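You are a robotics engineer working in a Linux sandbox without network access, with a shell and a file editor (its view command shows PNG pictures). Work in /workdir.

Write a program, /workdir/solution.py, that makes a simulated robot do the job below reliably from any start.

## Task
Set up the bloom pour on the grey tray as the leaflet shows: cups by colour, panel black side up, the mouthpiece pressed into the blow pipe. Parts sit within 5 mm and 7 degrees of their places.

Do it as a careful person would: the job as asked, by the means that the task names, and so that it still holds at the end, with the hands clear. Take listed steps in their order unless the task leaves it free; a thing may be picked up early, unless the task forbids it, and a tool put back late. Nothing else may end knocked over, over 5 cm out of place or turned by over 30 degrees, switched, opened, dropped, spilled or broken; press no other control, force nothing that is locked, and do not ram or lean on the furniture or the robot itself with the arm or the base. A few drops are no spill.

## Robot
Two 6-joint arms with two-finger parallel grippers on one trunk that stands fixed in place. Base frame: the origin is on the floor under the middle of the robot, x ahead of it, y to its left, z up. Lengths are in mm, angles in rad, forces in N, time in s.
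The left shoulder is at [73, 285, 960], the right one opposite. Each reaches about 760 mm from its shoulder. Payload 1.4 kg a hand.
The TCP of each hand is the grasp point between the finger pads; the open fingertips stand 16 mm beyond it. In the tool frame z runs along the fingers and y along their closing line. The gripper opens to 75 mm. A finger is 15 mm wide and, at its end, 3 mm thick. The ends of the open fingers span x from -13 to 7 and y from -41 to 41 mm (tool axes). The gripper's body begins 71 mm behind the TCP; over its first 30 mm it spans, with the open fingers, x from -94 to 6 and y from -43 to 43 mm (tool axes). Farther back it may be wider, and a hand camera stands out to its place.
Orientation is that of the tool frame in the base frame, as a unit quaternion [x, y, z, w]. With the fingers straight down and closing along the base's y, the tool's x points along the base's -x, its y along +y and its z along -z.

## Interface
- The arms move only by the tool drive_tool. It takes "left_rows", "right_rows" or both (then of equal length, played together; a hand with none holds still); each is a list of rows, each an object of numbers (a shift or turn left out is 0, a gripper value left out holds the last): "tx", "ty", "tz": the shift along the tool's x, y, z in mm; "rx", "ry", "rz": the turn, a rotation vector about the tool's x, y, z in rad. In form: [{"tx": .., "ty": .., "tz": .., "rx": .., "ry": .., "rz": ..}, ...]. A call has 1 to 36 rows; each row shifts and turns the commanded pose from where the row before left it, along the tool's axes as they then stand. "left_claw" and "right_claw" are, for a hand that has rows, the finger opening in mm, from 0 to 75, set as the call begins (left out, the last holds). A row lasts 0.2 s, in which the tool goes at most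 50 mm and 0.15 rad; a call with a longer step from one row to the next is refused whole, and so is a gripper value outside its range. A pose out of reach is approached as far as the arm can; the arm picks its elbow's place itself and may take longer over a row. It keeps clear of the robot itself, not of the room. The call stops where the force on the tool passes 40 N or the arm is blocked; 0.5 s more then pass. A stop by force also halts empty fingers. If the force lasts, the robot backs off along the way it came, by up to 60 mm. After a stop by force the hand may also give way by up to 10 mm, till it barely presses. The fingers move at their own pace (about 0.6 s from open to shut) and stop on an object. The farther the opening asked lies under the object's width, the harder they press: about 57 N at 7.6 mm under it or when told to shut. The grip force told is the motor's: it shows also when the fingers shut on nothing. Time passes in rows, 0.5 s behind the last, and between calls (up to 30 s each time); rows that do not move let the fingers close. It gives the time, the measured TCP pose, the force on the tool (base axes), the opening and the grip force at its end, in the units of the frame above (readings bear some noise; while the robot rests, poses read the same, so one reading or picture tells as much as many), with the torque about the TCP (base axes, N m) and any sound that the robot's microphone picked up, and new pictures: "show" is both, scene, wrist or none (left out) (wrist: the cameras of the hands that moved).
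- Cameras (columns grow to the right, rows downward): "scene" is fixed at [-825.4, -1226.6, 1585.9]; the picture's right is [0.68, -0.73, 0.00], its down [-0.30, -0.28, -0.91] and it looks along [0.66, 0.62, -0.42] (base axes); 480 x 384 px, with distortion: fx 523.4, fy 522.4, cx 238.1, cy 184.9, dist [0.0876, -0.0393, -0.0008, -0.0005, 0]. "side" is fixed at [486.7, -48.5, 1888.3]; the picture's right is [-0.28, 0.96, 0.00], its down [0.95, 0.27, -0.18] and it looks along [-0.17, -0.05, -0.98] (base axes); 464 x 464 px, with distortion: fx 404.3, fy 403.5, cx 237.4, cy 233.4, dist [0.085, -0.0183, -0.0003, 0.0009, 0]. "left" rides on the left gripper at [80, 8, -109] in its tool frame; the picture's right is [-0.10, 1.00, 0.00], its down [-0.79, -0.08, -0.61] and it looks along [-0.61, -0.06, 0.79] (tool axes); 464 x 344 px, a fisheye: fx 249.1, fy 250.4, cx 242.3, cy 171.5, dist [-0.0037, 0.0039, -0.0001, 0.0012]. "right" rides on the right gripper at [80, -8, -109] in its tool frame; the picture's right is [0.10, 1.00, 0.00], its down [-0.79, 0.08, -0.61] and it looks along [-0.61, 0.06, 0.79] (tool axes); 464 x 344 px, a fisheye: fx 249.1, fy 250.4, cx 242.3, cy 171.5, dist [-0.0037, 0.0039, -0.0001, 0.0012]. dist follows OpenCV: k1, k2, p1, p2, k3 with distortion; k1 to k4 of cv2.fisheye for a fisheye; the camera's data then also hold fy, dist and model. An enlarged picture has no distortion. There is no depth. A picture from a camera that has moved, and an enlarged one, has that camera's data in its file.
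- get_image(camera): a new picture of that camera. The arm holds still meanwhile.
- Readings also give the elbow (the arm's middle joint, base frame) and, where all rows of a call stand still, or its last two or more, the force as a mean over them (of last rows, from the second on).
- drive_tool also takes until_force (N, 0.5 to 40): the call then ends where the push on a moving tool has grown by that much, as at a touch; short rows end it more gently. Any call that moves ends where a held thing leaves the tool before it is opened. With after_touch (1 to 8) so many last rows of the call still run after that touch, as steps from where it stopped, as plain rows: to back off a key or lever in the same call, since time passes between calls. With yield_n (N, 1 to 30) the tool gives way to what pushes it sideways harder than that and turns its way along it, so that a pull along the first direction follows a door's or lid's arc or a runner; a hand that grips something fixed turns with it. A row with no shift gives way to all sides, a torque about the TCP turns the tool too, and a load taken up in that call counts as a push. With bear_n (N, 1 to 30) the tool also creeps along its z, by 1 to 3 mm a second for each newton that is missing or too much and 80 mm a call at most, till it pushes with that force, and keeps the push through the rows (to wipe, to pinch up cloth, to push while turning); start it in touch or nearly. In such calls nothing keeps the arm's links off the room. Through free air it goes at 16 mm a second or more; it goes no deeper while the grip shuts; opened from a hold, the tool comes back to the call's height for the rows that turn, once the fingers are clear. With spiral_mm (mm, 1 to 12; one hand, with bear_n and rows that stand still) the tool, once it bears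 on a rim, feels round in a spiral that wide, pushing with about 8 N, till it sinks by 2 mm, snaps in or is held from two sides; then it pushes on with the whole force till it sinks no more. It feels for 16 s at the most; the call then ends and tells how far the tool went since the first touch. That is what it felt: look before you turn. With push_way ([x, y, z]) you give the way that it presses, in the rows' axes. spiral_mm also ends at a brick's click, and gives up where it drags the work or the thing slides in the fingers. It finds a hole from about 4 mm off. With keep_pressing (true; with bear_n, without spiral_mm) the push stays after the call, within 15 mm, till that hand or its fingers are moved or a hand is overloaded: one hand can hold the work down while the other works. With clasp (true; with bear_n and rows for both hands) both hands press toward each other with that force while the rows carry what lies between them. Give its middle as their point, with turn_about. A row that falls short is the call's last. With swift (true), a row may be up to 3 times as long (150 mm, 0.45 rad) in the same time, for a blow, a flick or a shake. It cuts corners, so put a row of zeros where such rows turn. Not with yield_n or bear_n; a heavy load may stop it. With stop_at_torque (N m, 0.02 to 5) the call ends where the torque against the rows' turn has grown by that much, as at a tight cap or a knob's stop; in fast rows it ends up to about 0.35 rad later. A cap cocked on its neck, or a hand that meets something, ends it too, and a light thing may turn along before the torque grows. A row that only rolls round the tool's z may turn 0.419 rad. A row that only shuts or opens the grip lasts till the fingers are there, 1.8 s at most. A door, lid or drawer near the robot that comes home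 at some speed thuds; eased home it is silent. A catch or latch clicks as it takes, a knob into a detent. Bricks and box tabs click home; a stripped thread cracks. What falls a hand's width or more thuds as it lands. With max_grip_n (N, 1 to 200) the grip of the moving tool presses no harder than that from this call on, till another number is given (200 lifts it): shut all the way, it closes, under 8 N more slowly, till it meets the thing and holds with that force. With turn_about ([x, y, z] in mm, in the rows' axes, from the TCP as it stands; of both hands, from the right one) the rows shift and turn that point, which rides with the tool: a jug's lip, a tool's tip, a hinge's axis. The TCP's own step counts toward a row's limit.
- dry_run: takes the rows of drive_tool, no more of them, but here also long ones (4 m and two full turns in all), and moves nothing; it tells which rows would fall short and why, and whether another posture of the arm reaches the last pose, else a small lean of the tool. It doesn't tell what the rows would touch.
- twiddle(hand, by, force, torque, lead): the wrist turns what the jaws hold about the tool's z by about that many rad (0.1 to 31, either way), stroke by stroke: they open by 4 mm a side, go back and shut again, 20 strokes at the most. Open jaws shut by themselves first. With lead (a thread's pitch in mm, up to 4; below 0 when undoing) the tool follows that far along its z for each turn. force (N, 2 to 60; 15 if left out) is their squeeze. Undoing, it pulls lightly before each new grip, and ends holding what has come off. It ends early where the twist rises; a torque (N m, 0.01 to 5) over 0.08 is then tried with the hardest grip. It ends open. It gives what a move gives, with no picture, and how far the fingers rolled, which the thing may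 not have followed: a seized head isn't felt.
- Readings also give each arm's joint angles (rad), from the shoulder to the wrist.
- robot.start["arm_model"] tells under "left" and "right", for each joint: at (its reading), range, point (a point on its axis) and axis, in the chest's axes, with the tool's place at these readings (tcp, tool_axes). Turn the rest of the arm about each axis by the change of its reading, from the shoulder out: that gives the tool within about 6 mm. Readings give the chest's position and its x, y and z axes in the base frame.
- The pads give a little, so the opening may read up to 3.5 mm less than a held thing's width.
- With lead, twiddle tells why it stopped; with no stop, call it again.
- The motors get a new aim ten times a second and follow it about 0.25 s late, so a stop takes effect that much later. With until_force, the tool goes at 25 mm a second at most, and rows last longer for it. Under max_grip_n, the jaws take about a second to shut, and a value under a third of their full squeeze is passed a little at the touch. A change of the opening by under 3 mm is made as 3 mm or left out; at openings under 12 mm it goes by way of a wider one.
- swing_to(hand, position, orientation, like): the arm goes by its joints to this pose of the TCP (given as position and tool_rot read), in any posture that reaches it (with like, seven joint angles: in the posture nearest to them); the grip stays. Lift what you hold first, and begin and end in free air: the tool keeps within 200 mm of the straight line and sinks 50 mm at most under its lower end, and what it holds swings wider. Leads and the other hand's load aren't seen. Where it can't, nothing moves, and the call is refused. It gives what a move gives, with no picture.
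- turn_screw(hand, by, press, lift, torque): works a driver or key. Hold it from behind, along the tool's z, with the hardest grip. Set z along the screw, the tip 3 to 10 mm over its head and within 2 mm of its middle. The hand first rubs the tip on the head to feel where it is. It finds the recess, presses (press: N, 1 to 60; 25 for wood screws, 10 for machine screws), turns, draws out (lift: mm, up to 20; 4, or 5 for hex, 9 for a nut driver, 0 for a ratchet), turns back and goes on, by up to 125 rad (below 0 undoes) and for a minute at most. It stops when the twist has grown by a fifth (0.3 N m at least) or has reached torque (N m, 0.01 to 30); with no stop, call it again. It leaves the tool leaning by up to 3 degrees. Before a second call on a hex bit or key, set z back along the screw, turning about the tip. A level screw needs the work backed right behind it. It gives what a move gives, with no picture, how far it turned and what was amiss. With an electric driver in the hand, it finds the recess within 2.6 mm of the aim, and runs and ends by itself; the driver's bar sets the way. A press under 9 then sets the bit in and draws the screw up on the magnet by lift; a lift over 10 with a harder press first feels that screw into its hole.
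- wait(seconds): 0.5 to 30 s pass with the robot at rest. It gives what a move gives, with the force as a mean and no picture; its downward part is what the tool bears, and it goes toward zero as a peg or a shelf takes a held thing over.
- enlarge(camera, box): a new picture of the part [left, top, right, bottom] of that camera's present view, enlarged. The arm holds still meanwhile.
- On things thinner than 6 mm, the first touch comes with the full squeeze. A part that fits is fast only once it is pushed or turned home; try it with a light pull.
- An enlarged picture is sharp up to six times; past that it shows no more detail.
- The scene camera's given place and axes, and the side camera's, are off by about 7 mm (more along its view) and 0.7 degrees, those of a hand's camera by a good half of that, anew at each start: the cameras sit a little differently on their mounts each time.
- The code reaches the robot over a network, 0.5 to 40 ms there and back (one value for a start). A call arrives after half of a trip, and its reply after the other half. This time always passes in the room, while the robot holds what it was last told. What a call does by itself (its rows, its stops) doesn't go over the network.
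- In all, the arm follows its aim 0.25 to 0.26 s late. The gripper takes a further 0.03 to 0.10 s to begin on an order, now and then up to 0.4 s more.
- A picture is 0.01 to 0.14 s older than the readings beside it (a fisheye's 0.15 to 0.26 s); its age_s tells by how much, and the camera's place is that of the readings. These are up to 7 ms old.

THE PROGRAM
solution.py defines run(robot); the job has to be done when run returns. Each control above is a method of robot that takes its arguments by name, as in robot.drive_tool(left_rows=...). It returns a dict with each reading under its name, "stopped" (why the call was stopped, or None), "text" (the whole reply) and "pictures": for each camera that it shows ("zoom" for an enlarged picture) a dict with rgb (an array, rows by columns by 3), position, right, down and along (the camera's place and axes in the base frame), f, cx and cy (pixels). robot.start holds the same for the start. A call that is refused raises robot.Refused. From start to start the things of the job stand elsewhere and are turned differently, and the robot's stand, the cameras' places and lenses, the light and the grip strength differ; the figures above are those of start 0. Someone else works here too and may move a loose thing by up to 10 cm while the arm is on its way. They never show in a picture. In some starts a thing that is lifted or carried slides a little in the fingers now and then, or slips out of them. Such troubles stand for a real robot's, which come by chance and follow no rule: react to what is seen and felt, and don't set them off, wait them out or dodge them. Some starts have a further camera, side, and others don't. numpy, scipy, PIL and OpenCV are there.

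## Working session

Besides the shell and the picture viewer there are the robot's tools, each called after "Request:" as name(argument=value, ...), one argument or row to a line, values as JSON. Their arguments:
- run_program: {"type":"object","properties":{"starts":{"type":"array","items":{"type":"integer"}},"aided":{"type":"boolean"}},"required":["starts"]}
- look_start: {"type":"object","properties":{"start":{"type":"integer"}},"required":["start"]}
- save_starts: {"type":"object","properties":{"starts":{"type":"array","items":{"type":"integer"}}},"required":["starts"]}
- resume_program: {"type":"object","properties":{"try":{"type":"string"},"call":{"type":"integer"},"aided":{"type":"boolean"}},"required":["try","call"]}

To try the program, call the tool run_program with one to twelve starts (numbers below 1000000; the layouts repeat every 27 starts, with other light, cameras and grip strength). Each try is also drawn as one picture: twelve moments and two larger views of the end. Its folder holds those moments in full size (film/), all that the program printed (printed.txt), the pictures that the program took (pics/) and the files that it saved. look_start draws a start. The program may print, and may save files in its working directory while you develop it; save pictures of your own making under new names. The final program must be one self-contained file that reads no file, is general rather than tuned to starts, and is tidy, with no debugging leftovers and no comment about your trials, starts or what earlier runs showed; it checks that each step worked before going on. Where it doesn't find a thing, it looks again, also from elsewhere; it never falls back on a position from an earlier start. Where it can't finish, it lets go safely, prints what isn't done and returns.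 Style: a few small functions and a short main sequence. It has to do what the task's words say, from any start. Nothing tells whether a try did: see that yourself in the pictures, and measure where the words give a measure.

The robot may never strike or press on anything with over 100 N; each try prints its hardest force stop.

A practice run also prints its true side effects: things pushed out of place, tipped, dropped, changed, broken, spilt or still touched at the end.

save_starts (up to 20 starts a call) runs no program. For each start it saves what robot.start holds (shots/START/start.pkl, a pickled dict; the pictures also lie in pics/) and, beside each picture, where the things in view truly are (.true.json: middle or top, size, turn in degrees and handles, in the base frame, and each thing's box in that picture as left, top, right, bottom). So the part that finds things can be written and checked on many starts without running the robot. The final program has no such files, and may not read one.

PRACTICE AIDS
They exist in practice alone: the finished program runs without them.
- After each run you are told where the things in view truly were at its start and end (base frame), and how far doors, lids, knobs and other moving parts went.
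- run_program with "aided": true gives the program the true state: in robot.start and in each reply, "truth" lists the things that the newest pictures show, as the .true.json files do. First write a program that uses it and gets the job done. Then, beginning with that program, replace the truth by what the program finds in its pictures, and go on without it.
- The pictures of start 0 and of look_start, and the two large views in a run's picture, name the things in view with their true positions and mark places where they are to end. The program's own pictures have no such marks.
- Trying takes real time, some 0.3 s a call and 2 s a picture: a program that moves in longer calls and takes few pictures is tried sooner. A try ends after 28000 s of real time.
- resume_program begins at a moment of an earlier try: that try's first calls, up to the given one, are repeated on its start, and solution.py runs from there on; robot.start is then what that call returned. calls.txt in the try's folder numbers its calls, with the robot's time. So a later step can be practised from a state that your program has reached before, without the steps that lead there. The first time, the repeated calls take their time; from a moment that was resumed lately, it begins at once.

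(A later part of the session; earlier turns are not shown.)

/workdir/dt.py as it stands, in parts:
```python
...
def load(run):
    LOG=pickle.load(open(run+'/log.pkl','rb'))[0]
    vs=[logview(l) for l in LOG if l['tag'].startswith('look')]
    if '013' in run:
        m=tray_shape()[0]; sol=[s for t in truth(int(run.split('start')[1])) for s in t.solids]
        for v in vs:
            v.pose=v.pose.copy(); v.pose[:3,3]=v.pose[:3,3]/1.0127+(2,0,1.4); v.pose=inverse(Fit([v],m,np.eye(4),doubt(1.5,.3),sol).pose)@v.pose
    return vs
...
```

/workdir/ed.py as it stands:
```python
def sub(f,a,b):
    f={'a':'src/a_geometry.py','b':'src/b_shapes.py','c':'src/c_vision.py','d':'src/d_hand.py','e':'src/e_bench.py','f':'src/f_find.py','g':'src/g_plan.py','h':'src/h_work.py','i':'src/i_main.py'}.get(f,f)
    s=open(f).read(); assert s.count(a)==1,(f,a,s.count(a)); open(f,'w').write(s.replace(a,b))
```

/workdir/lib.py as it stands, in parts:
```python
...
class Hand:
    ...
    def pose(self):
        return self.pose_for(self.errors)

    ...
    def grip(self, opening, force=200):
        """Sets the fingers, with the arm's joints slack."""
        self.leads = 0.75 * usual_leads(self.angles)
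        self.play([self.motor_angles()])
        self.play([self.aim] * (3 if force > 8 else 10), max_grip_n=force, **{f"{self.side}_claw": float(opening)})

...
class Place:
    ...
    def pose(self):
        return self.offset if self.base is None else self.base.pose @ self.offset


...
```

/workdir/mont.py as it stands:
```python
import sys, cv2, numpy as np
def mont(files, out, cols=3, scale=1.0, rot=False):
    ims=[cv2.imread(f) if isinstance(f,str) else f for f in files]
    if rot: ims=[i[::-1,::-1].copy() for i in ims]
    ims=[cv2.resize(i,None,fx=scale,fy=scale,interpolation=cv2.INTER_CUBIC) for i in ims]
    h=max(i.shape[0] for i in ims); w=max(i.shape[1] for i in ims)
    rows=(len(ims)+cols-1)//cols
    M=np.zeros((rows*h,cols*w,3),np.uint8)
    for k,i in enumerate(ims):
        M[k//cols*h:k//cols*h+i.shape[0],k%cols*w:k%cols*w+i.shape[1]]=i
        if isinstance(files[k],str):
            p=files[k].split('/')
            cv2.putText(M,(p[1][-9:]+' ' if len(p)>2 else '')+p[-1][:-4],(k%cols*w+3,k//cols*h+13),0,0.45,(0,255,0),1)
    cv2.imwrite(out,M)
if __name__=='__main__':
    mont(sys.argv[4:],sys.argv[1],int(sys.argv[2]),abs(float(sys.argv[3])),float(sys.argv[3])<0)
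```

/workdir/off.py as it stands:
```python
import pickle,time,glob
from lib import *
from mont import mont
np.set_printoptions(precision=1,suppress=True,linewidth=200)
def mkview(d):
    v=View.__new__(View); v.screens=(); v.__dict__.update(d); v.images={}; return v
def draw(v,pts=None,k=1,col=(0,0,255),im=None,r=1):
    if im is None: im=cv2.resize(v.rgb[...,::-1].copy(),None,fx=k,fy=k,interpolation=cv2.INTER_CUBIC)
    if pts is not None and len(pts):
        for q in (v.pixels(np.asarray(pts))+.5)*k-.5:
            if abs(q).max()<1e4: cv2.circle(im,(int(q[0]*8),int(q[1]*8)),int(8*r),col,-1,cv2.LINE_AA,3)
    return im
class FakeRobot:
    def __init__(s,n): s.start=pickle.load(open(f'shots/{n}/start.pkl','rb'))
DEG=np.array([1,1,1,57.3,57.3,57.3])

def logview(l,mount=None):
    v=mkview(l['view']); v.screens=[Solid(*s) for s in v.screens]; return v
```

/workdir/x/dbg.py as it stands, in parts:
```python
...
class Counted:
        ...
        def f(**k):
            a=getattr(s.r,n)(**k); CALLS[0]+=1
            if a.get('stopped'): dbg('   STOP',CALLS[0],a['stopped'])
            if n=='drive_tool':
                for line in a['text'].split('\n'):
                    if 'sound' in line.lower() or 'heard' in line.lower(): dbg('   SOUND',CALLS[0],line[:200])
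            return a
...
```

```bash
cd /workdir && cat src/g_*.py src/h_*.py src/i_*.py; cat x/dbg.py x/s2.py x/s3.py mk.sh lg.sh build.py ed.py
```

```text
# ---------------------------------------------------------------- choosing hands and grasps

HOVER = 16.0
EASY, SECOND_LEG = 22.0, 6.0


@dataclass
class Stances:
    """For each grasp of a kind, relative to the resting thing: where the fingers shut or open, and where they pass."""
    costs: np.ndarray
    tools: np.ndarray
    entries: np.ndarray


def stances(bench, hand, thing, rest, place, spins, gap, height):
    """The best posture at a thing resting there, for each grasp; the cost is infinite where room lacks."""
    kind = thing.kind
    variants = [(spin @ tools, spin @ entries, cost) for spin in turn(2, np.arange(spins) * 2 * np.pi / spins)
                for tools, entries, cost in kind.postures(kind.tools, place)]
    tools, entries, extra = (np.array(column) for column in zip(*variants))
    obstacles, slack = bench.obstacles(hand, thing), np.full(tools.shape[:2], AMPLE)
    passing = [rest @ entries @ shift(-share * kind.back * Z) for share in (1, 0.5, 0)]
    for poses in [rest @ tools, raised(rest @ tools, height), raised(rest @ tools, height / 2), *passing]:
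        left = slack >= TIGHT
        slack[left] = np.minimum(slack[left], bench.slack(hand, poses[left], gap, obstacles))
    costs = np.where(slack >= TIGHT, 60 / (np.abs(slack) + 2), np.inf) + extra[:, None]
    costs += 0.5 * np.abs(hand.angles_for(rest @ tools)[..., 5])
    best = costs.argmin(0), np.arange(len(kind.tools))
    return Stances(costs[best], tools[best], entries[best])


def taking(bench, thing, place=None):
    """Both hands' stances for taking the thing from where it is, or from a place."""
    rest, kind = thing.pose if place is None else place.pose, thing.kind
    return {hand: stances(bench, hand, thing, rest, place or thing.place, 1, kind.opening, kind.lift) for hand in bench.hands}


def leaving(bench, thing, place):
    kind = thing.kind
    return {hand: stances(bench, hand, thing, place.pose, place, kind.spins, kind.release, place.depth + HOVER)
            for hand in bench.hands}


class Leg:
    """One hand takes a thing from a resting pose and brings it to a place, by the best grasp not ruled out."""

    def __init__(self, thing, rest, place, starts, ends):
        self.thing, self.rest, self.place, self.starts, self.ends = thing, rest, place, starts, ends
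        self.costs = np.array([starts[hand].costs + ends[hand].costs + thing.kind.costs for hand in starts]) + thing.shunned
        self.select()

    def select(self):
        side, grasp = self.choice = np.unravel_index(self.costs.argmin(), self.costs.shape)
        self.cost, self.hand, self.grasp = self.costs.min(), list(self.starts)[side], self.thing.kind.tools[grasp]
        start, end = self.starts[self.hand], self.ends[self.hand]
        self.take, self.come, self.leave, self.go = (poses[grasp] for poses in (start.tools, start.entries, end.tools, end.entries))

    def undone(self):
        """The leg that puts the thing back where it was taken."""
        leg = copy.copy(self)
        leg.place, leg.leave, leg.go = Place(self.rest, self.thing.kind.lift - HOVER, 1.0), self.take, self.come
        return leg

    def has_route(self, bench):
        kind = self.thing.kind
        lifted, above = raised(self.rest @ self.take, kind.lift), raised(self.place.pose @ self.leave, self.place.depth + HOVER)
        try:
            bench.route(self.hand, lifted, above, kind.width, self.thing, inverse(self.grasp))
            return True
        except NoWay:
            self.costs[self.choice] = np.inf
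            self.select()
            return False


def total(legs):
    return sum(leg.cost + SECOND_LEG for leg in legs) - SECOND_LEG


def stops(bench, thing, place):
    """Places where the thing may be put down on its way, to be taken anew."""
    if thing.kind is STICK:
        taken = [stick.pose[:3, 3] for stick in bench.all(STICK)]
        return [Place(pose, 30, 0.4) for pose in bench.stick_holders if np.linalg.norm(taken - pose[:3, 3], axis=1).min() > 15]
    if thing.kind is PANEL:
        return [Place(place.pose @ shift((x, 0, 0)) @ turn(2, yaw)) for x in (0, 30) for yaw in (-0.3, 0.0, 0.4)]
    spots = grid_offsets(140, 375, 25)
    spots[:, 2] = ground_height(spots)
    room = np.min([solid.distance(spots + 6 * Z) for solid in bench.solids(thing) + bench.fixtures], 0)
    spots = bench.random.permutation(spots[room > np.abs(thing.kind.corners[:, :2]).max() + 8])
    return [] if thing.kind.holder else [Place(shift(spot) @ turn(2, bench.random.uniform(0, np.pi))) for spot in spots[:24]]


def choose(bench, pairs):
    """The easiest way, as one or two legs, to bring one of the things to its place."""
    starts = {thing: taking(bench, thing) for thing in dict(pairs)}
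    ends = {pair: leaving(bench, *pair) for pair in pairs}
    ways = [[Leg(thing, thing.pose, place, starts[thing], ends[thing, place])] for thing, place in pairs]
    detours = ([Leg(thing, thing.pose, stop, starts[thing], leaving(bench, thing, stop)),
                Leg(thing, stop.pose, place, taking(bench, thing, stop), ends[thing, place])]
               for thing, place in pairs for stop in stops(bench, thing, place))
    for _ in range(30):
        if min(map(total, ways)) > EASY:
            ways.extend(detours)
        way = min(ways, key=total)
        if np.isinf(total(way)):
            break
        if all(leg.has_route(bench) for leg in way):
            return way
    raise Trouble(f"no way to bring the {pairs[0][0]} to its place")
# ---------------------------------------------------------------- taking and putting down

def check_around(bench, hand, thing):
    """Measures the thing and its neighbours; where one has been moved, finds it and gives up the plan."""
    planned = thing.pose
    views = look(bench, hand, outline_points(thing))
    gone = [] if refit(bench, views, thing).good else [thing]
    for other in bench.things:
        if other is not thing and other.kind.holder is None and np.linalg.norm(other.pose[:3, 3] - planned[:3, 3]) < 200:
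            fit = best_fit(views[:1], other.shape, other.pose, doubt(1.5, 0.5), bench.solids(other) + bench.fixtures)
            if fit.expected > 70 and fit.share < 0.35:
                gone.append(other)
    for each in gone:
        relocate(bench, each)
    step = step_between(planned, thing.pose)
    if gone or np.linalg.norm(step[:2]) > 8 or abs(step[5]) > 0.2:
        raise Trouble(f"things have been moved near the {thing}")


def withdraw(hand, pose, kind):
    """Takes the open fingers by way of a pose straight back from a thing."""
    hand.creep(pose)
    hand.creep(pose @ shift(-0.5 * kind.back * Z))
    hand.move(pose @ shift(-kind.back * Z), pace=12)


def pick(bench, leg):
    hand, thing, kind = leg.hand, leg.thing, leg.thing.kind
    bench.park(bench.other(hand))
    hand.grip(kind.opening)
    bench.travel(hand, thing.pose @ leg.come @ shift(-kind.back * Z))
    check_around(bench, hand, thing)
    hand.creep(thing.pose @ leg.come @ shift((5 - kind.back) * Z))
    around = hand.creep(thing.pose @ leg.come, 2) and refit(bench, [hand.picture(outline_points(thing))], thing).good
    if around and hand.creep(thing.pose @ leg.take, 1.5):
        hand.grip(0, kind.force)
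    if abs(hand.gap + 2 - kind.width) > 6:
        hand.grip(kind.opening)
        withdraw(hand, thing.pose @ leg.come, kind)
        raise Trouble(f"the fingers did not get hold of the {thing}")
    along_pads = step_between(hand.pose, thing.pose @ leg.take) * (1, 0, 1, 0, 1, 0)
    hand.held, hand.hold, thing.steady = thing, moved_by(along_pads) @ inverse(leg.grasp), False
    lifted = raised(hand.pose, kind.lift)
    if not hand.creep(raised(lifted, -12)) or hand.move(lifted, rests=0):
        raise Trouble(f"the {thing} was not lifted")


def watcher_for(bench, hand):
    """The hand whose camera shows the held thing: the panel lies edge-on to that of its own hand."""
    if hand.held.kind is not PANEL:
        return hand
    bench.follow_loads()
    go_to_see(bench, bench.other(hand), outline_points(hand.held), 300, (), hand.held)
    return bench.other(hand)


def look_over_place(bench, hand, watcher, place):
    """Measures the held thing and what is to take it."""
    thing = hand.held
    bench.follow_loads()
    mouth = carry(place.pose, 14 * spokes(8) + place.depth * Z)
    views = look(bench, watcher, np.vstack([outline_points(thing), mouth]))
    if place.base:
        refit(bench, views, place.base)
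    if not measure_hold(bench, views, hand).share > 0.35:
        raise Trouble(f"the {thing} is not seen in the fingers")


def press_home(hand, place):
    """Feels for the mouth and pushes the held thing along its place's axis till it sinks no more."""
    way = -(inverse(hand.pose) @ place.pose)[:3, 2]
    hand.play([hand.aim] * 8, bear_n=28, spiral_mm=3, push_way=way.tolist())
    dbg('  PRESS', hand.reply['text'][:200], hand.reply['text'][-600:], (inverse(place.pose) @ hand.pose @ hand.hold)[:3, 3])
    hand.aim_here()
    return (inverse(place.pose) @ hand.pose @ hand.hold)[2, 3] < place.depth / 2


def put(bench, leg):
    hand, thing, kind, place = leg.hand, leg.thing, leg.thing.kind, leg.place
    posture = leg.leave @ inverse(leg.grasp)

    def goal(height):
        return raised(place.pose @ posture @ inverse(hand.hold), height)

    def lower(height, tolerance=3.0, on_the_way=3.0):
        return hand.creep(goal(height), tolerance, hand.hold[:3, 3], on_the_way)

    bench.travel(hand, goal(place.depth + HOVER))
    watcher = watcher_for(bench, hand)
    for _ in range(4):
        look_over_place(bench, hand, watcher, place)
        lower(place.depth + 5, 1.5)
        look_over_place(bench, hand, watcher, place)
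        lower(place.depth + 2, place.tolerance)
        if kind is MOUTHPIECE and place.base and press_home(hand, place):
            break
        if lower(max(0, place.depth - 6), 2 * place.tolerance, 1.5 * place.tolerance) and lower(-1):
            break
        lower(place.depth + HOVER)
    else:
        raise Trouble(f"the {thing} does not go into its place")
    away = hand.pose @ inverse(leg.leave) @ leg.go
    thing.put(place.pose @ turn(2, heading(posture)))
    hand.grip(kind.release)
    hand.held, thing.place = None, place
    withdraw(hand, away, kind)
    if not refit(bench, look(bench, watcher, outline_points(thing)), thing).good:
        relocate(bench, thing)


def misfit(thing, place):
    """How far (mm) the thing's middle is from its place, and by how much (degrees) it is turned or leans."""
    pose = inverse(place.pose) @ thing.pose
    middle = thing.kind.corners[:, 2].max() / 2 * Z
    turned = (heading(pose) + np.pi / 2) % np.pi - np.pi / 2 if thing.kind.spins == 2 else 0
    return np.linalg.norm(carry(pose, [middle]) - middle), np.degrees(np.hypot(turned, lean(pose)))


def sits(thing, place):
    return thing.paint == place.paint and bool(np.all(np.less(misfit(thing, place), (3.8, 5.5))))


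def next_way(bench, kind, places):
    """The legs for the next thing of a kind; none once all places are filled."""
    things = bench.all(kind)
    free = [thing for thing in things if not any(sits(thing, place) for place in places)]
    empty = [place for place in places if not any(sits(thing, place) for thing in things)]
    astray = [(thing, place) for thing in free for place in empty if thing.paint == place.paint and misfit(thing, place)[0] < 30]
    pairs = astray or [(thing, place) for thing in free for place in empty if thing.paint == place.paint]
    if kind is STICK and pairs and not astray:
        return max((choose(bench, [pair for pair in pairs if pair[1] is place]) for place in empty), key=total)
    return choose(bench, pairs) if pairs else []


def bring(bench, leg):
    """Carries out a leg; where that fails, the grasp is given up and the thing put back or found again."""
    hand, thing = leg.hand, leg.thing
    try:
        pick(bench, leg)
        put(bench, leg)
    except Trouble as trouble:
        print(trouble)
        thing.shunned[leg.choice] += 6
        if hand.held and has_lost(bench, hand):
            bench.follow_loads()
            hand.held = None
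            hand.grip(75)
            relocate(bench, thing)
        elif hand.held:
            put(bench, leg.undone())
    for each in (bench.other(hand), hand):
        bench.park(each)


def has_lost(bench, hand):
    return hand.gap < hand.held.kind.width - 8 or not measure_hold(bench, look(bench, hand), hand).share > 0.35


def fill(bench, kind, places):
    """Brings the things of one kind to their places."""
    for _ in range(3 * len(places) + 4):
        legs = next_way(bench, kind, places)
        if not legs:
            return
        bring(bench, legs[0])
    raise Trouble(f"not every {kind.name} sits in its place")
# ---------------------------------------------------------------- the job

def leaflet_steps(bench):
    """Each kind of part with its places, in the order of the leaflet."""
    pipe, = bench.all(PIPE)
    return [(CUP, [Place(shift(at), 15, paint=paint) for paint, at in RINGS.items()]),
            (BOTTLE, [Place(shift(BOTTLE_RING), 16.5, 0.7)]),
            (POT, [Place(shift(at), 10) for at in DISCS]),
            (PANEL, [Place(shift(PANEL_PLACE))]),
            (STICK, [Place(shift(3 * Z) @ turn(2, np.pi / 2), 47, 0.8, cup) for cup in bench.all(CUP)]),
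            (PIPE, [Place(shift(SOCKET), 40, 0.8)]),
            (MOUTHPIECE, [Place(shift(128 * Z), 18, 0.6, pipe)])]
import pickle, time, sys, traceback
np.set_printoptions(precision=1, suppress=True, linewidth=200)
LOG=[]; DEG=np.array([1,1,1,57.3,57.3,57.3]); T0=time.time(); CALLS=[0]; BENCH=[]
def P(x,y,z,yaw=0,pitch=0): return shift((x,y,z))@pointing(np.radians(yaw),np.radians(pitch))
DBG=open('dbg.txt','w')
def dbg(*a): print(*a,file=DBG,flush=True)
class Counted:
    def __init__(s,r): s.r=r; s.start=r.start; s.Refused=r.Refused
    def __getattr__(s,n):
        def f(**k):
            a=getattr(s.r,n)(**k); CALLS[0]+=1
            if a.get('stopped'): dbg('   STOP',CALLS[0],a['stopped'])
            if n=='drive_tool':
                for line in a['text'].split('\n'):
                    if 'sound' in line.lower() or 'heard' in line.lower(): dbg('   SOUND',CALLS[0],line[:200])
            return a
        return f
def wrap(owner,name,after):
    old=getattr(owner,name) if not isinstance(owner,dict) else owner[name]
    def new(*a,**k):
        r=old(*a,**k); after(r,*a,**k); return r
    new.__name__=name
    if isinstance(owner,dict): owner[name]=new
    else: setattr(owner,name,new)
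def _pic(v,self,around=None):
    f=sys._getframe(1); names=[]
    while f and len(names)<4:
        if f.f_code.co_name not in('new','look','<listcomp>'): names.append(f.f_code.co_name)
        f=f.f_back
    LOG.append(dict(tag='<'.join(names),side=self.side,v=v,tool=self.pose,angles=self.angles,gap=self.gap,mount=self.mount,held=str(self.held),hold=self.hold,t=self.reply['time_s'],call=CALLS[0],things=snap()))
def snap(): return [(t.kind.name,t.paint,t.pose) for t in BENCH[0].things] if BENCH else []
def resnap():
    for l in LOG[-2:]:
        if l['t']==LOG[-1]['t']: l['things']=snap()
wrap(Hand,'picture',_pic)
wrap(Bench,'__init__',lambda r,self,*a: BENCH.append(self))
def fs(f): return f'{f.seen}/{f.share:.2f}'
wrap(Hand,'calibrate',lambda f,self,*a: f.expected and dbg(f'  #{len(LOG)-1} cal{"" if a[3] is FIT_NOISE else 2} {self.side[0]} {fs(f)}',f.step*DEG))
_creep=Hand.creep
def creep(self,goal,tol=3.0,point=np.zeros(3),*a):
    c=CALLS[0]; start=self.pose; TR.clear(); r=_creep(self,goal,tol,point,*a)
    p0,p1=carry(start,[point])[0],carry(goal,[point])[0]; u=unit(p1-p0); d=np.array([carry(T,[point])[0]-p0 for T in TR]); w=np.linalg.norm(d-np.outer(d@u,u),axis=1).max() if len(TR) else 0
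    dbg(f'  creep {np.linalg.norm(p1-p0):.0f}mm n{CALLS[0]-c}','' if r else 'FAIL',carry(self.pose,[point])[0]-p1,f'w{w:.1f} f{np.linalg.norm(self.reply[self.side+"_force"]):.0f}'); return r
Hand.creep=creep; TR=[]
wrap(Hand,'nudge',lambda r,self,a: TR.append(self.pose))
wrap(Hand,'aim_here',lambda r,self: dbg('  AIM_HERE',CALLS[0]))
wrap(Hand,'grip',lambda r,self,o,*a: dbg(f"  grip {o:.0f} -> {self.gap:.1f} {self.reply[self.side+'_grasp_force']:.0f}N z {self.pose[2,3]:.1f}"))
MOVES=[]
def _fr(r,self,aims): MOVES.append(dict(side=self.side,aims=aims,motors=self.motor_angles(),held=str(self.held),t=self.reply['time_s'],force=self.reply[self.side+'_force'],gap=self.gap,call=CALLS[0],leads=self.leads.copy(),stopped=self.reply['stopped']))
wrap(Hand,'follow_readings',_fr)
G=globals()
wrap(G,'refit',lambda f,b,v,t: (dbg(f'  #{len(LOG)-1} refit {t} {fs(f)}',f.step*DEG,'->',t.pose[:3,3],f'yaw {np.degrees(heading(t.pose)):.0f} lean {np.degrees(lean(t.pose)):.1f}'),resnap()))
wrap(G,'measure_hold',lambda f,b,v,h: (dbg(f'  #{len(LOG)-1} hold {fs(f)}',f.step*DEG),resnap()))
def _way(legs,b,*a):
    save(b)
    for l in legs:
        T=l.rest@l.take; y=T[:3,1]
        dbg(f"== call {CALLS[0]} t{time.time()-T0:.0f} {l.hand.side} {l.thing} {l.rest[:2,3]} -> {l.place.pose[:3,3]} cost {l.cost:.0f} yaw {np.degrees(np.arctan2(-y[0],y[1])):.0f} pitch {np.degrees(np.arccos(-T[2,2])):.0f} h {l.grasp[2,3]:.0f}")
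wrap(G,'next_way',_way)
wrap(G,'put',lambda r,b,l: dbg(f'  PUT {l.thing} misfit',np.round(misfit(l.thing,l.place),1)))
_relocate=relocate
def relocate(b,t): dbg(f'  RELOCATE {t}'); _relocate(b,t); dbg(f'  found {t}',t.pose[:3,3])
HAND_KEYS=('errors','covariance','leads','aim','angles','mount')
def save(b):
    st=dict(hands=[{k:getattr(h,k) for k in HAND_KEYS} for h in b.hands],things=[(t.kind.name,t.paint,t.pose,t.place is not None) for t in b.things],
            holders=[(s.corners,s.planes) for s in b.holders],stick_holders=b.stick_holders,replies=[{k:v for k,v in h.reply.items() if k!='pictures'} for h in b.hands],start=START[0],calls=CALLS[0])
    pickle.dump(st,open(f'state{CALLS[0]}.pkl','wb'))
START=[]
def make_bench(robot,state=None):
    robot=Counted(robot)
    if state: st=pickle.load(open(state,'rb')); robot.start=st['start']; CALLS[0]=st['calls']
    START.append(robot.start)
    b=Bench([Hand(robot,s) for s in ('left','right')])
    if state:
        for h,d,r in zip(b.hands,st['hands'],st['replies']): h.__dict__.update(d); h.reply=r
        for n,p,pose,placed_ in st['things']:
            t=Thing([k for k in KINDS if k.name==n][0],pose); t.paint=p; t.place=Place(pose) if placed_ else None
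            if p: t.shape=cup_shape(p,True)
            b.things.append(t)
        b.holders=[Solid(*s) for s in st['holders']]; b.stick_holders=st['stick_holders']; b.unexplored=[]
    return b
def dump():
    for l in LOG:
        l['view']={k:x for k,x in l.pop('v').__dict__.items() if k!='images'}; l['view']['screens']=[(s.corners.astype('f4'),s.planes.astype('f4')) for s in l['view']['screens']]
    pickle.dump((LOG,[(h.errors,h.leads) for h in BENCH[0].hands]),open('log.pkl','wb')); pickle.dump(MOVES,open('moves.pkl','wb'))
STATE='/workdir/runs/022_start7/state96.pkl'
STEPS=[2,5,6,3]
def run(robot):
    bench=make_bench(robot,STATE)
    try:
        if not STATE:
            for h in bench.hands[::-1]: h.move(h.rest,rests=0)
            survey(bench)
        for k in STEPS: fill(bench,*leaflet_steps(bench)[k])
        save(bench)
    except Exception: traceback.print_exc(limit=-3)
    finally: dump(); print('real',round(time.time()-T0))
def run(robot):
  bench=make_bench(robot)
  try:
    for h in bench.hands[::-1]: h.move(h.rest,rests=0)
    h=bench.hands[0]; views=explore(bench,h); bench.unexplored=[]
    tiles=np.array([(x,y,0) for x in (45,90,135) for y in (180,225,270,315,360,405)],float)
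    for p in search(bench,views,POT,POT.shape,tiles,2): bench.add(Thing(POT,p))
    bench.holders+=[Solid(box((-150,190,0),(0,420,62)))]
    t=min(bench.all(POT),key=lambda t:t.pose[1,3])
    G=shift(53*Z)@pointing(0,0); out=[]
    for rep in range(3):
        h.grip(75); bench.travel(h,shift(t.pose[:3,3])@G@shift(-45*Z)); refit(bench,look(bench,h,outline_points(t)),t)
        T=shift(t.pose[:3,3]*(1,1,0))@G; h.creep(T,1.5); h.grip(0,4); g=[h.gap]
        h.held,h.hold=t,inverse(h.pose)@t.pose; h.creep(raised(T,20)); s=None
        A=shift((100,245,25))@G; B=shift((60,60,50))@turn(2,.5)@G; C=shift((80,200,60))@G; tr=[]
        for k in range(8):
            s=h.move(C,B,C,A)
            if s: break
            r=h.robot.get_image(camera='left'); p=np.array(r['left_position']); o=[o for o in r['truth'] if 'pot' in o['name']]
            o=min(o,key=lambda o:np.linalg.norm(p-o['centre'])); tr.append(f"{o['centre'][2]-p[2]:.0f}/{o['tilt']}")
        print(g,h.gap,' '.join(tr),s and s[:18],h.reply['time_s'])
        if not s:
            h.creep(shift((100,245,0))@G); bench.follow_loads(); t.put(upright(t.pose)); h.grip(75); h.held=None; withdraw(h,h.pose,POT)
        else:
            bench.follow_loads(); h.held=None; h.grip(75); h.move(raised(h.pose,70)); relocate(bench,t)
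  except Exception as e: print(repr(e))
#!/bin/bash
# mk.sh STATE|None "steps"
cd /workdir
S=$1; [ "$S" != None ] && S="'/workdir/runs/$1'"
sed -i "s#^STATE=.*#STATE=$S#; s#^STEPS=.*#STEPS=[$2]#" x/s2.py
python build.py x/dbg.py x/s2.py; date
#!/bin/bash
# lg.sh RUN [grep-pattern] : compact debug log
grep -v "#[0-9]* cal" runs/$1/dbg.txt | sed -e 's/\[ */[/g; s/  */ /g; s/ \]/]/g; s/-0\. /0 /g; s/\. / /g; s/\.\]/]/g'
import glob,sys
src='\n\n'.join(open(f).read().rstrip()+'\n' for f in sorted(glob.glob('src/[a-z]_*.py')))
open('lib.py','w').write(src)
open('solution.py','w').write((src+'\n\n'+''.join(open(f).read() for f in sys.argv[1:])).rstrip()+'\n')
def sub(f,a,b):
    f={'a':'src/a_geometry.py','b':'src/b_shapes.py','c':'src/c_vision.py','d':'src/d_hand.py','e':'src/e_bench.py','f':'src/f_find.py','g':'src/g_plan.py','h':'src/h_work.py','i':'src/i_main.py'}.get(f,f)
    s=open(f).read(); assert s.count(a)==1,(f,a,s.count(a)); open(f,'w').write(s.replace(a,b))
```

```bash
cd /workdir && ls runs | tail -22 | tr '\n' ' '; cat sh2.py rs.py; ./lg.sh 024_start7 | head -60
```

```text
014_start8 015_start7 015_start8 016_start7 017_start3 017_start4 017_start7 018_start3 019_start3 020_start0 020_start4 021_start4 021_start7 022_start7 023_start7 024_start7 025_start7 026_start2 026_start3 026_start6 026_start7 026_start9 from off import *
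import sys
# overlays of the tray marks and logged things on logged views: RUN cols scale idx...
LOG=pickle.load(open(sys.argv[1]+'/log.pkl','rb'))[0]
marks=tray_shape()[0]; K={k.name:k for k in (CUP,BOTTLE,POT,PANEL,STICK,PIPE,MOUTHPIECE)}
k=float(sys.argv[3]); ims=[]
for i in [int(a) for a in sys.argv[4:]]:
    l=LOG[i]; v=logview(l); kk=k*464/v.rgb.shape[1]
    th=[]
    for n,p,pose in l['things']:
        t=Thing(K[n],pose)
        if p: t.shape=cup_shape(p,True)
        th.append(t)
    sol=[s for t in th for s in t.solids]
    im=draw(v,visible_edges(v,marks,np.eye(4),sol)[:,POINT],kk,(0,0,255),r=0.7)
    for t in th:
        e=visible_edges(v,t.shape,t.pose,[s for o in th if o is not t for s in o.solids])
        draw(v,carry(t.pose,e[:,POINT]),kk,(0,255,0),im,0.7)
    im=im[::-1,::-1].copy(); cv2.putText(im,f"{i} {l['tag'][:40]}",(3,14),0,0.5,(0,255,255),1); ims.append(im)
mont(ims,'v/a.png',int(sys.argv[2]),1)
from off import *
import sys,collections
# residuals per part of a kind's shape in the enlarged views: KIND RUN...
K={k.name:k for k in KINDS}; kind=K[sys.argv[1]]; R=collections.defaultdict(list); sh=[]; fx=tray_shape()[1].solids
for run in sys.argv[2:]:
  for l in pickle.load(open(run+'/log.pkl','rb'))[0]:
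    v=logview(l)
    if v.fisheye is not None: continue
    th=[]
    for n,p,pose in l['things']:
        t=Thing(K[n],pose); t.paint=p; th.append(t)
        if p: t.shape=cup_shape(p,True)
    for t in th:
        if t.kind is not kind or not v.holds(v.pixels(outline_points(t))).mean()>.7: continue
        oth=[s for o in th if o is not t for s in o.solids]+fx+(t.kind.holder.at(t.pose) if t.kind.holder and abs(t.pose[1,3])>170 else [])
        f=Fit([v],t.shape,t.pose,doubt(1,1),oth)
        if f.share<.35: continue
        sh.append(f.share); e=visible_edges(v,t.shape,f.pose,oth); sc=v.scale(outline_points(t))
        off,found,_=v.find_edges(placed(e,f.pose),.8*sc); eye=(inverse(f.pose)@v.pose)[:3,3]
        for r,o,fo in zip(e,off/sc,found):
            rad=np.hypot(r[0],r[1]); flat=abs(r[5])<.3
            key=('flat',round(r[2]),round(rad) if kind not in(STICK,PANEL) and (kind is not CUP or rad>13) else 0,'near' if (eye-r[:3])[:2]@r[:2]>0 else 'far') if flat else ('side',int(r[2]//20)*20)
            R[key].append(o if fo else np.nan)
print(len(sh),np.round(np.percentile(sh,[0,10,50,90]),2).tolist())
for k in sorted(R):
    a=np.array(R[k])
    if len(a)>30: m=np.nanmedian(a); print(k,len(a),f'med {m:+.2f} ok {np.mean(abs(a-m)<.3):.2f}')
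== call 96 t5 left pot [100.1 240.3] -> [6 0 5] cost 7 yaw 59 pitch 0 h 53
 grip 75 -> 75.1 0N z 287.6
 #1 refit pot 477/0.77 [-0.2 0.5 0.4 0.3 -0.2 -1.1] -> [100 240.8 0.8] yaw -2 lean 0.4
 creep 3mm n2 [0.1 0.4 -1] w0.8 f5
 creep 39mm n7 [1.3 -0.1 1.1] w2.2 f7
 #2 refit pot 243/0.90 [1.7 -0.6 0.9 0.1 -0.3 -0.8] -> [101.7 240.2 1.6] yaw -2 lean 0.7
 creep 1mm n2 [-1.2 -0.3 2.2] w3.0 f7
 grip 0 -> 62.6 4N z 56.8
 creep 23mm n6 [0.2 0 -0.1] w2.2 f3
 #4 hold 194/0.40 [-3.9 -0.5 11.7 0.4 1.7 0.3]
 creep 3mm n4 [0.4 0.1 -0.5] w8.5 f8
 #6 hold 206/0.42 [-0.5 0.1 1.1 0.1 0.3 0]
 creep 2mm n2 [0.6 0.1 0.4] w1.1 f8
 creep 8mm n3 [-1.2 0.3 1.4] w2.4 f8
 creep 7mm n2 [1.2 -1.5 2] w2.2 f3
 grip 75 -> 74.8 0N z 73.8
 creep 0mm n1 [0 0 0] w0.0 f2
 creep 23mm n6 [-0.6 0.5 -1.3] w1.8 f3
 #8 refit pot 419/0.69 [0.9 2.2 -1.1 0 -0.2 1.1] -> [8.2 -0.9 3.9] yaw -89 lean 0.2
 PUT pot misfit [2.6 0.2]
== call 151 t53 right pot [44.5 -296.8] -> [-82 -54 5] cost 9 yaw 122 pitch 0 h 53
 grip 75 -> 74.8 0N z 299.9
 #10 refit pot 429/0.70 [-0.5 -0.3 -0.5 0.2 0.2 0.7] -> [44 -297.1 -0.1] yaw 3 lean 0.2
 creep 7mm n2 [-0.5 -0.2 0] w1.1 f6
 creep 40mm n7 [0.1 -0.4 0.3] w1.1 f6
 #11 refit pot 209/0.77 [1.4 0.7 -0.9 0 0.2 0.1] -> [45.4 -296.3 -1] yaw 3 lean 0.4
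 creep 2mm n3 [-0.5 0.2 0.8] w2.8 f6
 grip 0 -> 68.3 3N z 52.8
 creep 23mm n5 [0.3 0.2 -0.4] w1.8 f3
 #13 hold 239/0.47 [-3.6 -1.7 9.5 0.5 1.7 0.2]
 creep 3mm n4 [0.8 -0.3 -0] w4.0 f8
 #15 hold 247/0.48 [-0.3 -0.1 0.8 -0.1 0.2 0.1]
 creep 3mm n2 [0.6 -1 -0.4] w1.8 f7
 creep 8mm n2 [0 -0.6 -0.1] w1.6 f6
 creep 5mm n2 [1 0.9 0.6] w1.4 f2
 grip 75 -> 75.1 0N z 68.5
 creep 0mm n1 [0 0 0] w0.0 f2
 creep 22mm n5 [1 1.2 2.2] w3.0 f3
 #17 refit pot 460/0.77 [-0.5 0.4 0 0.1 0.1 -0.6] -> [-81.6 -53.5 5] yaw -91 lean 0.2
 PUT pot misfit [0.6 0.2]
== call 204 t99 left pot [100.2 365.6] -> [-82 54 5] cost 9 yaw 2 pitch 0 h 53
 grip 75 -> 74.8 0N z 294.7
 #19 refit pot 419/0.68 [0.3 0.2 0.7 0.2 -0.2 -1.3] -> [100.5 365.8 1.2] yaw 0 lean 0.2
 creep 5mm n2 [-1.2 1.9 0.2] w2.3 f2
 creep 40mm n8 [0.4 0.1 -0.3] w3.9 f9
 #20 refit pot 226/0.82 [1 0.1 -0.5 0.1 -0.2 -0.4] -> [101.5 365.9 0.7] yaw -0 lean 0.4
 creep 1mm n1 [-1.4 0.4 -1.9] w2.3 f9
 grip 0 -> 65.6 3N z 52.2
 creep 23mm n6 [-0.9 -0.2 -1.5] w1.5 f2
 STOP 231 stopped in row 7 (left hand): the held thing left the tool; the commanded pose is now the measured one
 AIM_HERE 232
 grip 75 -> 74.8 0N z 119.5
 RELOCATE pot
```

View /workdir/start0/pics/000_side.png

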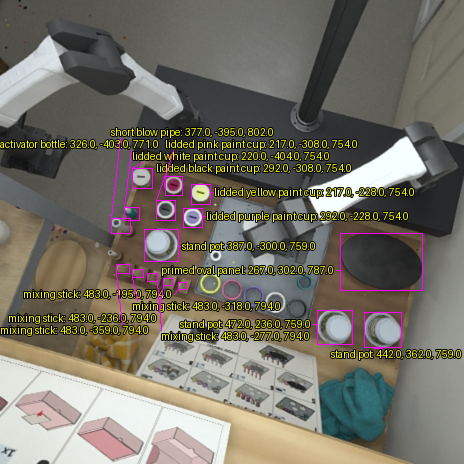

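```bash
cd /workdir && python - <<'E'
from ed import sub
sub('x/s3.py',"p=np.array(r['left_position'])","p=np.array(h.reply['left_position'])")
sub('x/s3.py',"h.grip(0,4)","h.grip(0,(3,4,3)[rep])")
sub('x/s3.py',"for k in range(8)","for k in range(6)")
sub('x/s3.py',"print(g,h.gap","print(g,round(T[2,3]-h.pose[2,3]),h.gap")
E
python - <<'E'
import json
t=json.load(open('/workdir/shots/7/pics/'+[f for f in __import__('os').listdir('/workdir/shots/7/pics') if f.endswith('true.json')][0]))
print(str(t)[:600])
E
python build.py x/dbg.py x/s3.py
```

```text
{'time_s': 0.0, 'things': [{'name': 'stand pot', 'centre': [492.0, 287.0, 759.0], 'size': [95.0, 95.0, 61.0], 'yaw': -130.0, 'tilt': 0, 'foot_top_z': [729.0, 790.0]}, {'name': 'stand pot', 'centre': [492.0, 412.0, 759.0], 'size': [95.0, 95.0, 61.0], 'yaw': 180.0, 'tilt': 0, 'foot_top_z': [729.0, 790.0]}, {'name': 'primed oval panel', 'centre': [317.0, 352.0, 787.0], 'size': [220.0, 150.0, 6.0], 'yaw': -90.0, 'tilt': 0, 'foot_top_z': [784.0, 790.0], 'box': [119, 147, 176, 198]}, {'name': 'mixing stick', 'centre': [533.0, -145.0, 794.0], 'size': [18.0, 2.0, 130.0], 'yaw': 0.0, 'tilt': 1, 'foot_t
```

Request:
run_program(
  starts=[7,2,3,6],
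  aided=true,
)

```text
start 7: the program ran to its end; ended at 202 s after 109 calls; force stops 0; side effects: none; picture: runs/027_start7/film.png
truly, at the start (base frame, mm): stand pot middle [492.0, 287.0, 759.0], turned -130.0 degrees; stand pot middle [492.0, 412.0, 759.0], turned 180.0 degrees; primed oval panel middle [317.0, 352.0, 787.0], turned -90.0 degrees; mixing stick middle [533.0, -145.0, 794.0], turned 0.0 degrees; lidded black paint cup middle [342.0, -258.0, 754.0], turned -90.0 degrees; lidded white paint cup middle [241.0, -326.0, 754.0], turned 93.0 degrees; stand pot middle [437.0, -250.0, 759.0], turned -80.0 degrees; lidded pink paint cup middle [267.0, -258.0, 754.0], turned -90.0 degrees; mixing stick middle [533.0, -268.0, 794.0], turned 0.0 degrees; mixing stick middle [533.0, -186.0, 794.0], turned 0.0 degrees; lidded yellow paint cup middle [267.0, -178.0, 754.0], turned -90.0 degrees; mixing stick middle [533.0, -309.0, 794.0], turned 0.0 degrees; lidded purple paint cup middle [342.0, -178.0, 754.0], turned -90.0 degrees; activator bottle middle [330.0, -358.0, 771.0], turned 100.0 degrees; short blow pipe middle [427.0, -345.0, 802.0], turned 180.0 degrees; mixing stick middle [533.0, -227.0, 794.0], turned 0.0 degrees
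truly, at the end (base frame, mm): stand pot middle [483.0, 254.0, 766.0], turned -127.0 degrees; stand pot middle [492.0, 412.0, 759.0], turned 180.0 degrees; primed oval panel middle [317.0, 352.0, 787.0], turned -90.0 degrees; mixing stick middle [533.0, -145.0, 794.0], turned 0.0 degrees; lidded black paint cup middle [342.0, -258.0, 754.0], turned -90.0 degrees; lidded white paint cup middle [241.0, -326.0, 754.0], turned 93.0 degrees; stand pot middle [437.0, -250.0, 759.0], turned -80.0 degrees; lidded pink paint cup middle [267.0, -258.0, 754.0], turned -90.0 degrees; mixing stick middle [533.0, -268.0, 794.0], turned 0.0 degrees; mixing stick middle [533.0, -186.0, 794.0], turned 0.0 degrees; lidded yellow paint cup middle [267.0, -178.0, 754.0], turned -90.0 degrees; mixing stick middle [533.0, -309.0, 794.0], turned 0.0 degrees; lidded purple paint cup middle [342.0, -178.0, 754.0], turned -90.0 degrees; activator bottle middle [330.0, -358.0, 771.0], turned 100.0 degrees; short blow pipe middle [427.0, -345.0, 802.0], turned 180.0 degrees; mixing stick middle [533.0, -227.0, 794.0], turned 0.0 degrees
[64.6] -27 33.0 -20/1 -21/1 -21/1 -21/1 stopped in row 18  78.3
[62.6] -56 25.2 -19/1 -20/1 -19/1 stopped in row 6 ( 128.1
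Lost('the pot was not found again')

start 2: the program ran to its end; ended at 222 s after 162 calls; force stops 0; side effects: bs pot1 broken; picture: runs/027_start2/film.png
truly, at the start (base frame, mm): stand pot middle [442.0, 287.0, 759.0], turned -130.0 degrees; stand pot middle [442.0, 412.0, 759.0], turned 180.0 degrees; primed oval panel middle [267.0, 352.0, 787.0], turned -90.0 degrees; mixing stick middle [483.0, -145.0, 794.0], turned 0.0 degrees; lidded black paint cup middle [292.0, -258.0, 754.0], turned -90.0 degrees; lidded white paint cup middle [217.0, -338.0, 754.0], turned -90.0 degrees; stand pot middle [387.0, -250.0, 759.0], turned -80.0 degrees; lidded pink paint cup middle [195.0, -246.0, 754.0], turned -167.0 degrees; mixing stick middle [483.0, -268.0, 794.0], turned 0.0 degrees; mixing stick middle [483.0, -186.0, 794.0], turned 0.0 degrees; lidded yellow paint cup middle [217.0, -178.0, 754.0], turned -90.0 degrees; mixing stick middle [483.0, -309.0, 794.0], turned 0.0 degrees; lidded purple paint cup middle [292.0, -178.0, 754.0], turned -90.0 degrees; activator bottle middle [322.0, -367.0, 771.0], turned -68.0 degrees; short blow pipe middle [377.0, -345.0, 802.0], turned 180.0 degrees; mixing stick middle [483.0, -227.0, 794.0], turned 0.0 degrees
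truly, at the end (base frame, mm): stand pot middle [437.0, 291.0, 759.0], turned -131.0 degrees; stand pot middle [442.0, 412.0, 759.0], turned 180.0 degrees; primed oval panel middle [267.0, 352.0, 787.0], turned -90.0 degrees; mixing stick middle [483.0, -145.0, 794.0], turned 0.0 degrees; lidded black paint cup middle [292.0, -258.0, 754.0], turned -90.0 degrees; lidded white paint cup middle [217.0, -338.0, 754.0], turned -90.0 degrees; stand pot middle [387.0, -250.0, 759.0], turned -80.0 degrees; lidded pink paint cup middle [195.0, -246.0, 754.0], turned -167.0 degrees; mixing stick middle [483.0, -268.0, 794.0], turned 0.0 degrees; mixing stick middle [483.0, -186.0, 794.0], turned 0.0 degrees; lidded yellow paint cup middle [217.0, -178.0, 754.0], turned -90.0 degrees; mixing stick middle [483.0, -309.0, 794.0], turned 0.0 degrees; lidded purple paint cup middle [292.0, -178.0, 754.0], turned -90.0 degrees; activator bottle middle [322.0, -367.0, 771.0], turned -68.0 degrees; short blow pipe middle [377.0, -345.0, 802.0], turned 180.0 degrees; mixing stick middle [483.0, -227.0, 794.0], turned 0.0 degrees
[61.6] -28 61.4 -21/1 -21/1 -21/1 -21/1 -21/1 -21/0 None 83.9
[59.5] -30 59.5 -20/1 -20/1 -20/1 -20/1 -20/1 -21/1 None 141.3
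[54.3] -30 54.3 -22/0 -22/0 -22/0 -22/0 -22/0 -22/0 None 203.4

start 3: the program ran to its end; ended at 220 s after 162 calls; force stops 0; side effects: bs pot1 broken; picture: runs/027_start3/film.png
truly, at the start (base frame, mm): stand pot middle [492.0, 237.0, 759.0], turned -130.0 degrees; stand pot middle [492.0, 362.0, 759.0], turned 180.0 degrees; primed oval panel middle [317.0, 302.0, 787.0], turned -90.0 degrees; mixing stick middle [533.0, -195.0, 794.0], turned 0.0 degrees; lidded black paint cup middle [342.0, -308.0, 754.0], turned -90.0 degrees; lidded white paint cup middle [272.0, -411.0, 754.0], turned -5.0 degrees; stand pot middle [437.0, -300.0, 759.0], turned -80.0 degrees; lidded pink paint cup middle [267.0, -308.0, 754.0], turned -90.0 degrees; mixing stick middle [533.0, -318.0, 794.0], turned 0.0 degrees; mixing stick middle [533.0, -236.0, 794.0], turned 0.0 degrees; lidded yellow paint cup middle [267.0, -228.0, 754.0], turned -90.0 degrees; mixing stick middle [533.0, -359.0, 794.0], turned 0.0 degrees; lidded purple paint cup middle [342.0, -228.0, 754.0], turned -90.0 degrees; activator bottle middle [339.0, -405.0, 771.0], turned 118.0 degrees; short blow pipe middle [427.0, -395.0, 802.0], turned 180.0 degrees; mixing stick middle [533.0, -277.0, 794.0], turned 0.0 degrees
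truly, at the end (base frame, mm): stand pot middle [490.0, 242.0, 759.0], turned -131.0 degrees; stand pot middle [492.0, 362.0, 759.0], turned 180.0 degrees; primed oval panel middle [317.0, 302.0, 787.0], turned -90.0 degrees; mixing stick middle [533.0, -195.0, 794.0], turned 0.0 degrees; lidded black paint cup middle [342.0, -308.0, 754.0], turned -90.0 degrees; lidded white paint cup middle [272.0, -411.0, 754.0], turned -5.0 degrees; stand pot middle [437.0, -300.0, 759.0], turned -80.0 degrees; lidded pink paint cup middle [267.0, -308.0, 754.0], turned -90.0 degrees; mixing stick middle [533.0, -318.0, 794.0], turned 0.0 degrees; mixing stick middle [533.0, -236.0, 794.0], turned 0.0 degrees; lidded yellow paint cup middle [267.0, -228.0, 754.0], turned -90.0 degrees; mixing stick middle [533.0, -359.0, 794.0], turned 0.0 degrees; lidded purple paint cup middle [342.0, -228.0, 754.0], turned -90.0 degrees; activator bottle middle [339.0, -405.0, 771.0], turned 118.0 degrees; short blow pipe middle [427.0, -395.0, 802.0], turned 180.0 degrees; mixing stick middle [533.0, -277.0, 794.0], turned 0.0 degrees
[62.1] -25 62.1 -22/0 -22/0 -22/0 -22/0 -22/0 -22/0 None 82.8
[62.6] -27 62.6 -22/0 -21/0 -22/0 -22/0 -21/1 -22/0 None 140.9
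[56.1] -27 56.1 -22/1 -22/1 -22/1 -22/1 -22/1 -22/1 None 204.2

start 6: the program ran to its end; ended at 240 s after 179 calls; force stops 0; side effects: bs pot1 broken; picture: runs/027_start6/film.png
truly, at the start (base frame, mm): stand pot middle [542.0, 337.0, 759.0], turned -130.0 degrees; stand pot middle [522.0, 477.0, 759.0], turned 73.0 degrees; primed oval panel middle [367.0, 402.0, 787.0], turned -90.0 degrees; mixing stick middle [583.0, -95.0, 794.0], turned 0.0 degrees; lidded black paint cup middle [392.0, -208.0, 754.0], turned -90.0 degrees; lidded white paint cup middle [293.0, -272.0, 754.0], turned 92.0 degrees; stand pot middle [485.0, -179.0, 759.0], turned -11.0 degrees; lidded pink paint cup middle [305.0, -200.0, 754.0], turned -17.0 degrees; mixing stick middle [583.0, -218.0, 794.0], turned 0.0 degrees; mixing stick middle [583.0, -136.0, 794.0], turned 0.0 degrees; lidded yellow paint cup middle [317.0, -128.0, 754.0], turned -90.0 degrees; mixing stick middle [583.0, -259.0, 794.0], turned 0.0 degrees; lidded purple paint cup middle [392.0, -128.0, 754.0], turned -90.0 degrees; activator bottle middle [422.0, -288.0, 771.0], turned 22.0 degrees; short blow pipe middle [477.0, -295.0, 802.0], turned 180.0 degrees; mixing stick middle [583.0, -177.0, 794.0], turned 0.0 degrees
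truly, at the end (base frame, mm): stand pot middle [539.0, 341.0, 759.0], turned -130.0 degrees; stand pot middle [522.0, 477.0, 759.0], turned 73.0 degrees; primed oval panel middle [367.0, 402.0, 787.0], turned -90.0 degrees; mixing stick middle [583.0, -95.0, 794.0], turned 0.0 degrees; lidded black paint cup middle [392.0, -208.0, 754.0], turned -90.0 degrees; lidded white paint cup middle [293.0, -272.0, 754.0], turned 92.0 degrees; stand pot middle [485.0, -179.0, 759.0], turned -11.0 degrees; lidded pink paint cup middle [305.0, -200.0, 754.0], turned -17.0 degrees; mixing stick middle [583.0, -218.0, 794.0], turned 0.0 degrees; mixing stick middle [583.0, -136.0, 794.0], turned 0.0 degrees; lidded yellow paint cup middle [317.0, -128.0, 754.0], turned -90.0 degrees; mixing stick middle [583.0, -259.0, 794.0], turned 0.0 degrees; lidded purple paint cup middle [392.0, -128.0, 754.0], turned -90.0 degrees; activator bottle middle [422.0, -288.0, 771.0], turned 22.0 degrees; short blow pipe middle [477.0, -295.0, 802.0], turned 180.0 degrees; mixing stick middle [583.0, -177.0, 794.0], turned 0.0 degrees
[59.8] -27 59.8 -24/1 -24/1 -24/1 -24/1 -24/1 -23/0 None 91.2
[57.5] -28 57.5 -25/1 -26/0 -25/0 -26/1 -25/0 -25/0 None 155.9
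[56.9] -26 56.9 -27/0 -27/0 -27/0 -26/1 -27/0 -26/0 None 222.3
```

```bash
cd /workdir && cat off.py | head -30; python sh2.py runs/024_start7 2 1.3 2 4 12 13
```

```text
import pickle,time,glob
from lib import *
from mont import mont
np.set_printoptions(precision=1,suppress=True,linewidth=200)
def mkview(d):
    v=View.__new__(View); v.screens=(); v.__dict__.update(d); v.images={}; return v
def draw(v,pts=None,k=1,col=(0,0,255),im=None,r=1):
    if im is None: im=cv2.resize(v.rgb[...,::-1].copy(),None,fx=k,fy=k,interpolation=cv2.INTER_CUBIC)
    if pts is not None and len(pts):
        for q in (v.pixels(np.asarray(pts))+.5)*k-.5:
            if abs(q).max()<1e4: cv2.circle(im,(int(q[0]*8),int(q[1]*8)),int(8*r),col,-1,cv2.LINE_AA,3)
    return im
class FakeRobot:
    def __init__(s,n): s.start=pickle.load(open(f'shots/{n}/start.pkl','rb'))
DEG=np.array([1,1,1,57.3,57.3,57.3])

def logview(l,mount=None):
    v=mkview(l['view']); v.screens=[Solid(*s) for s in v.screens]; return v
```

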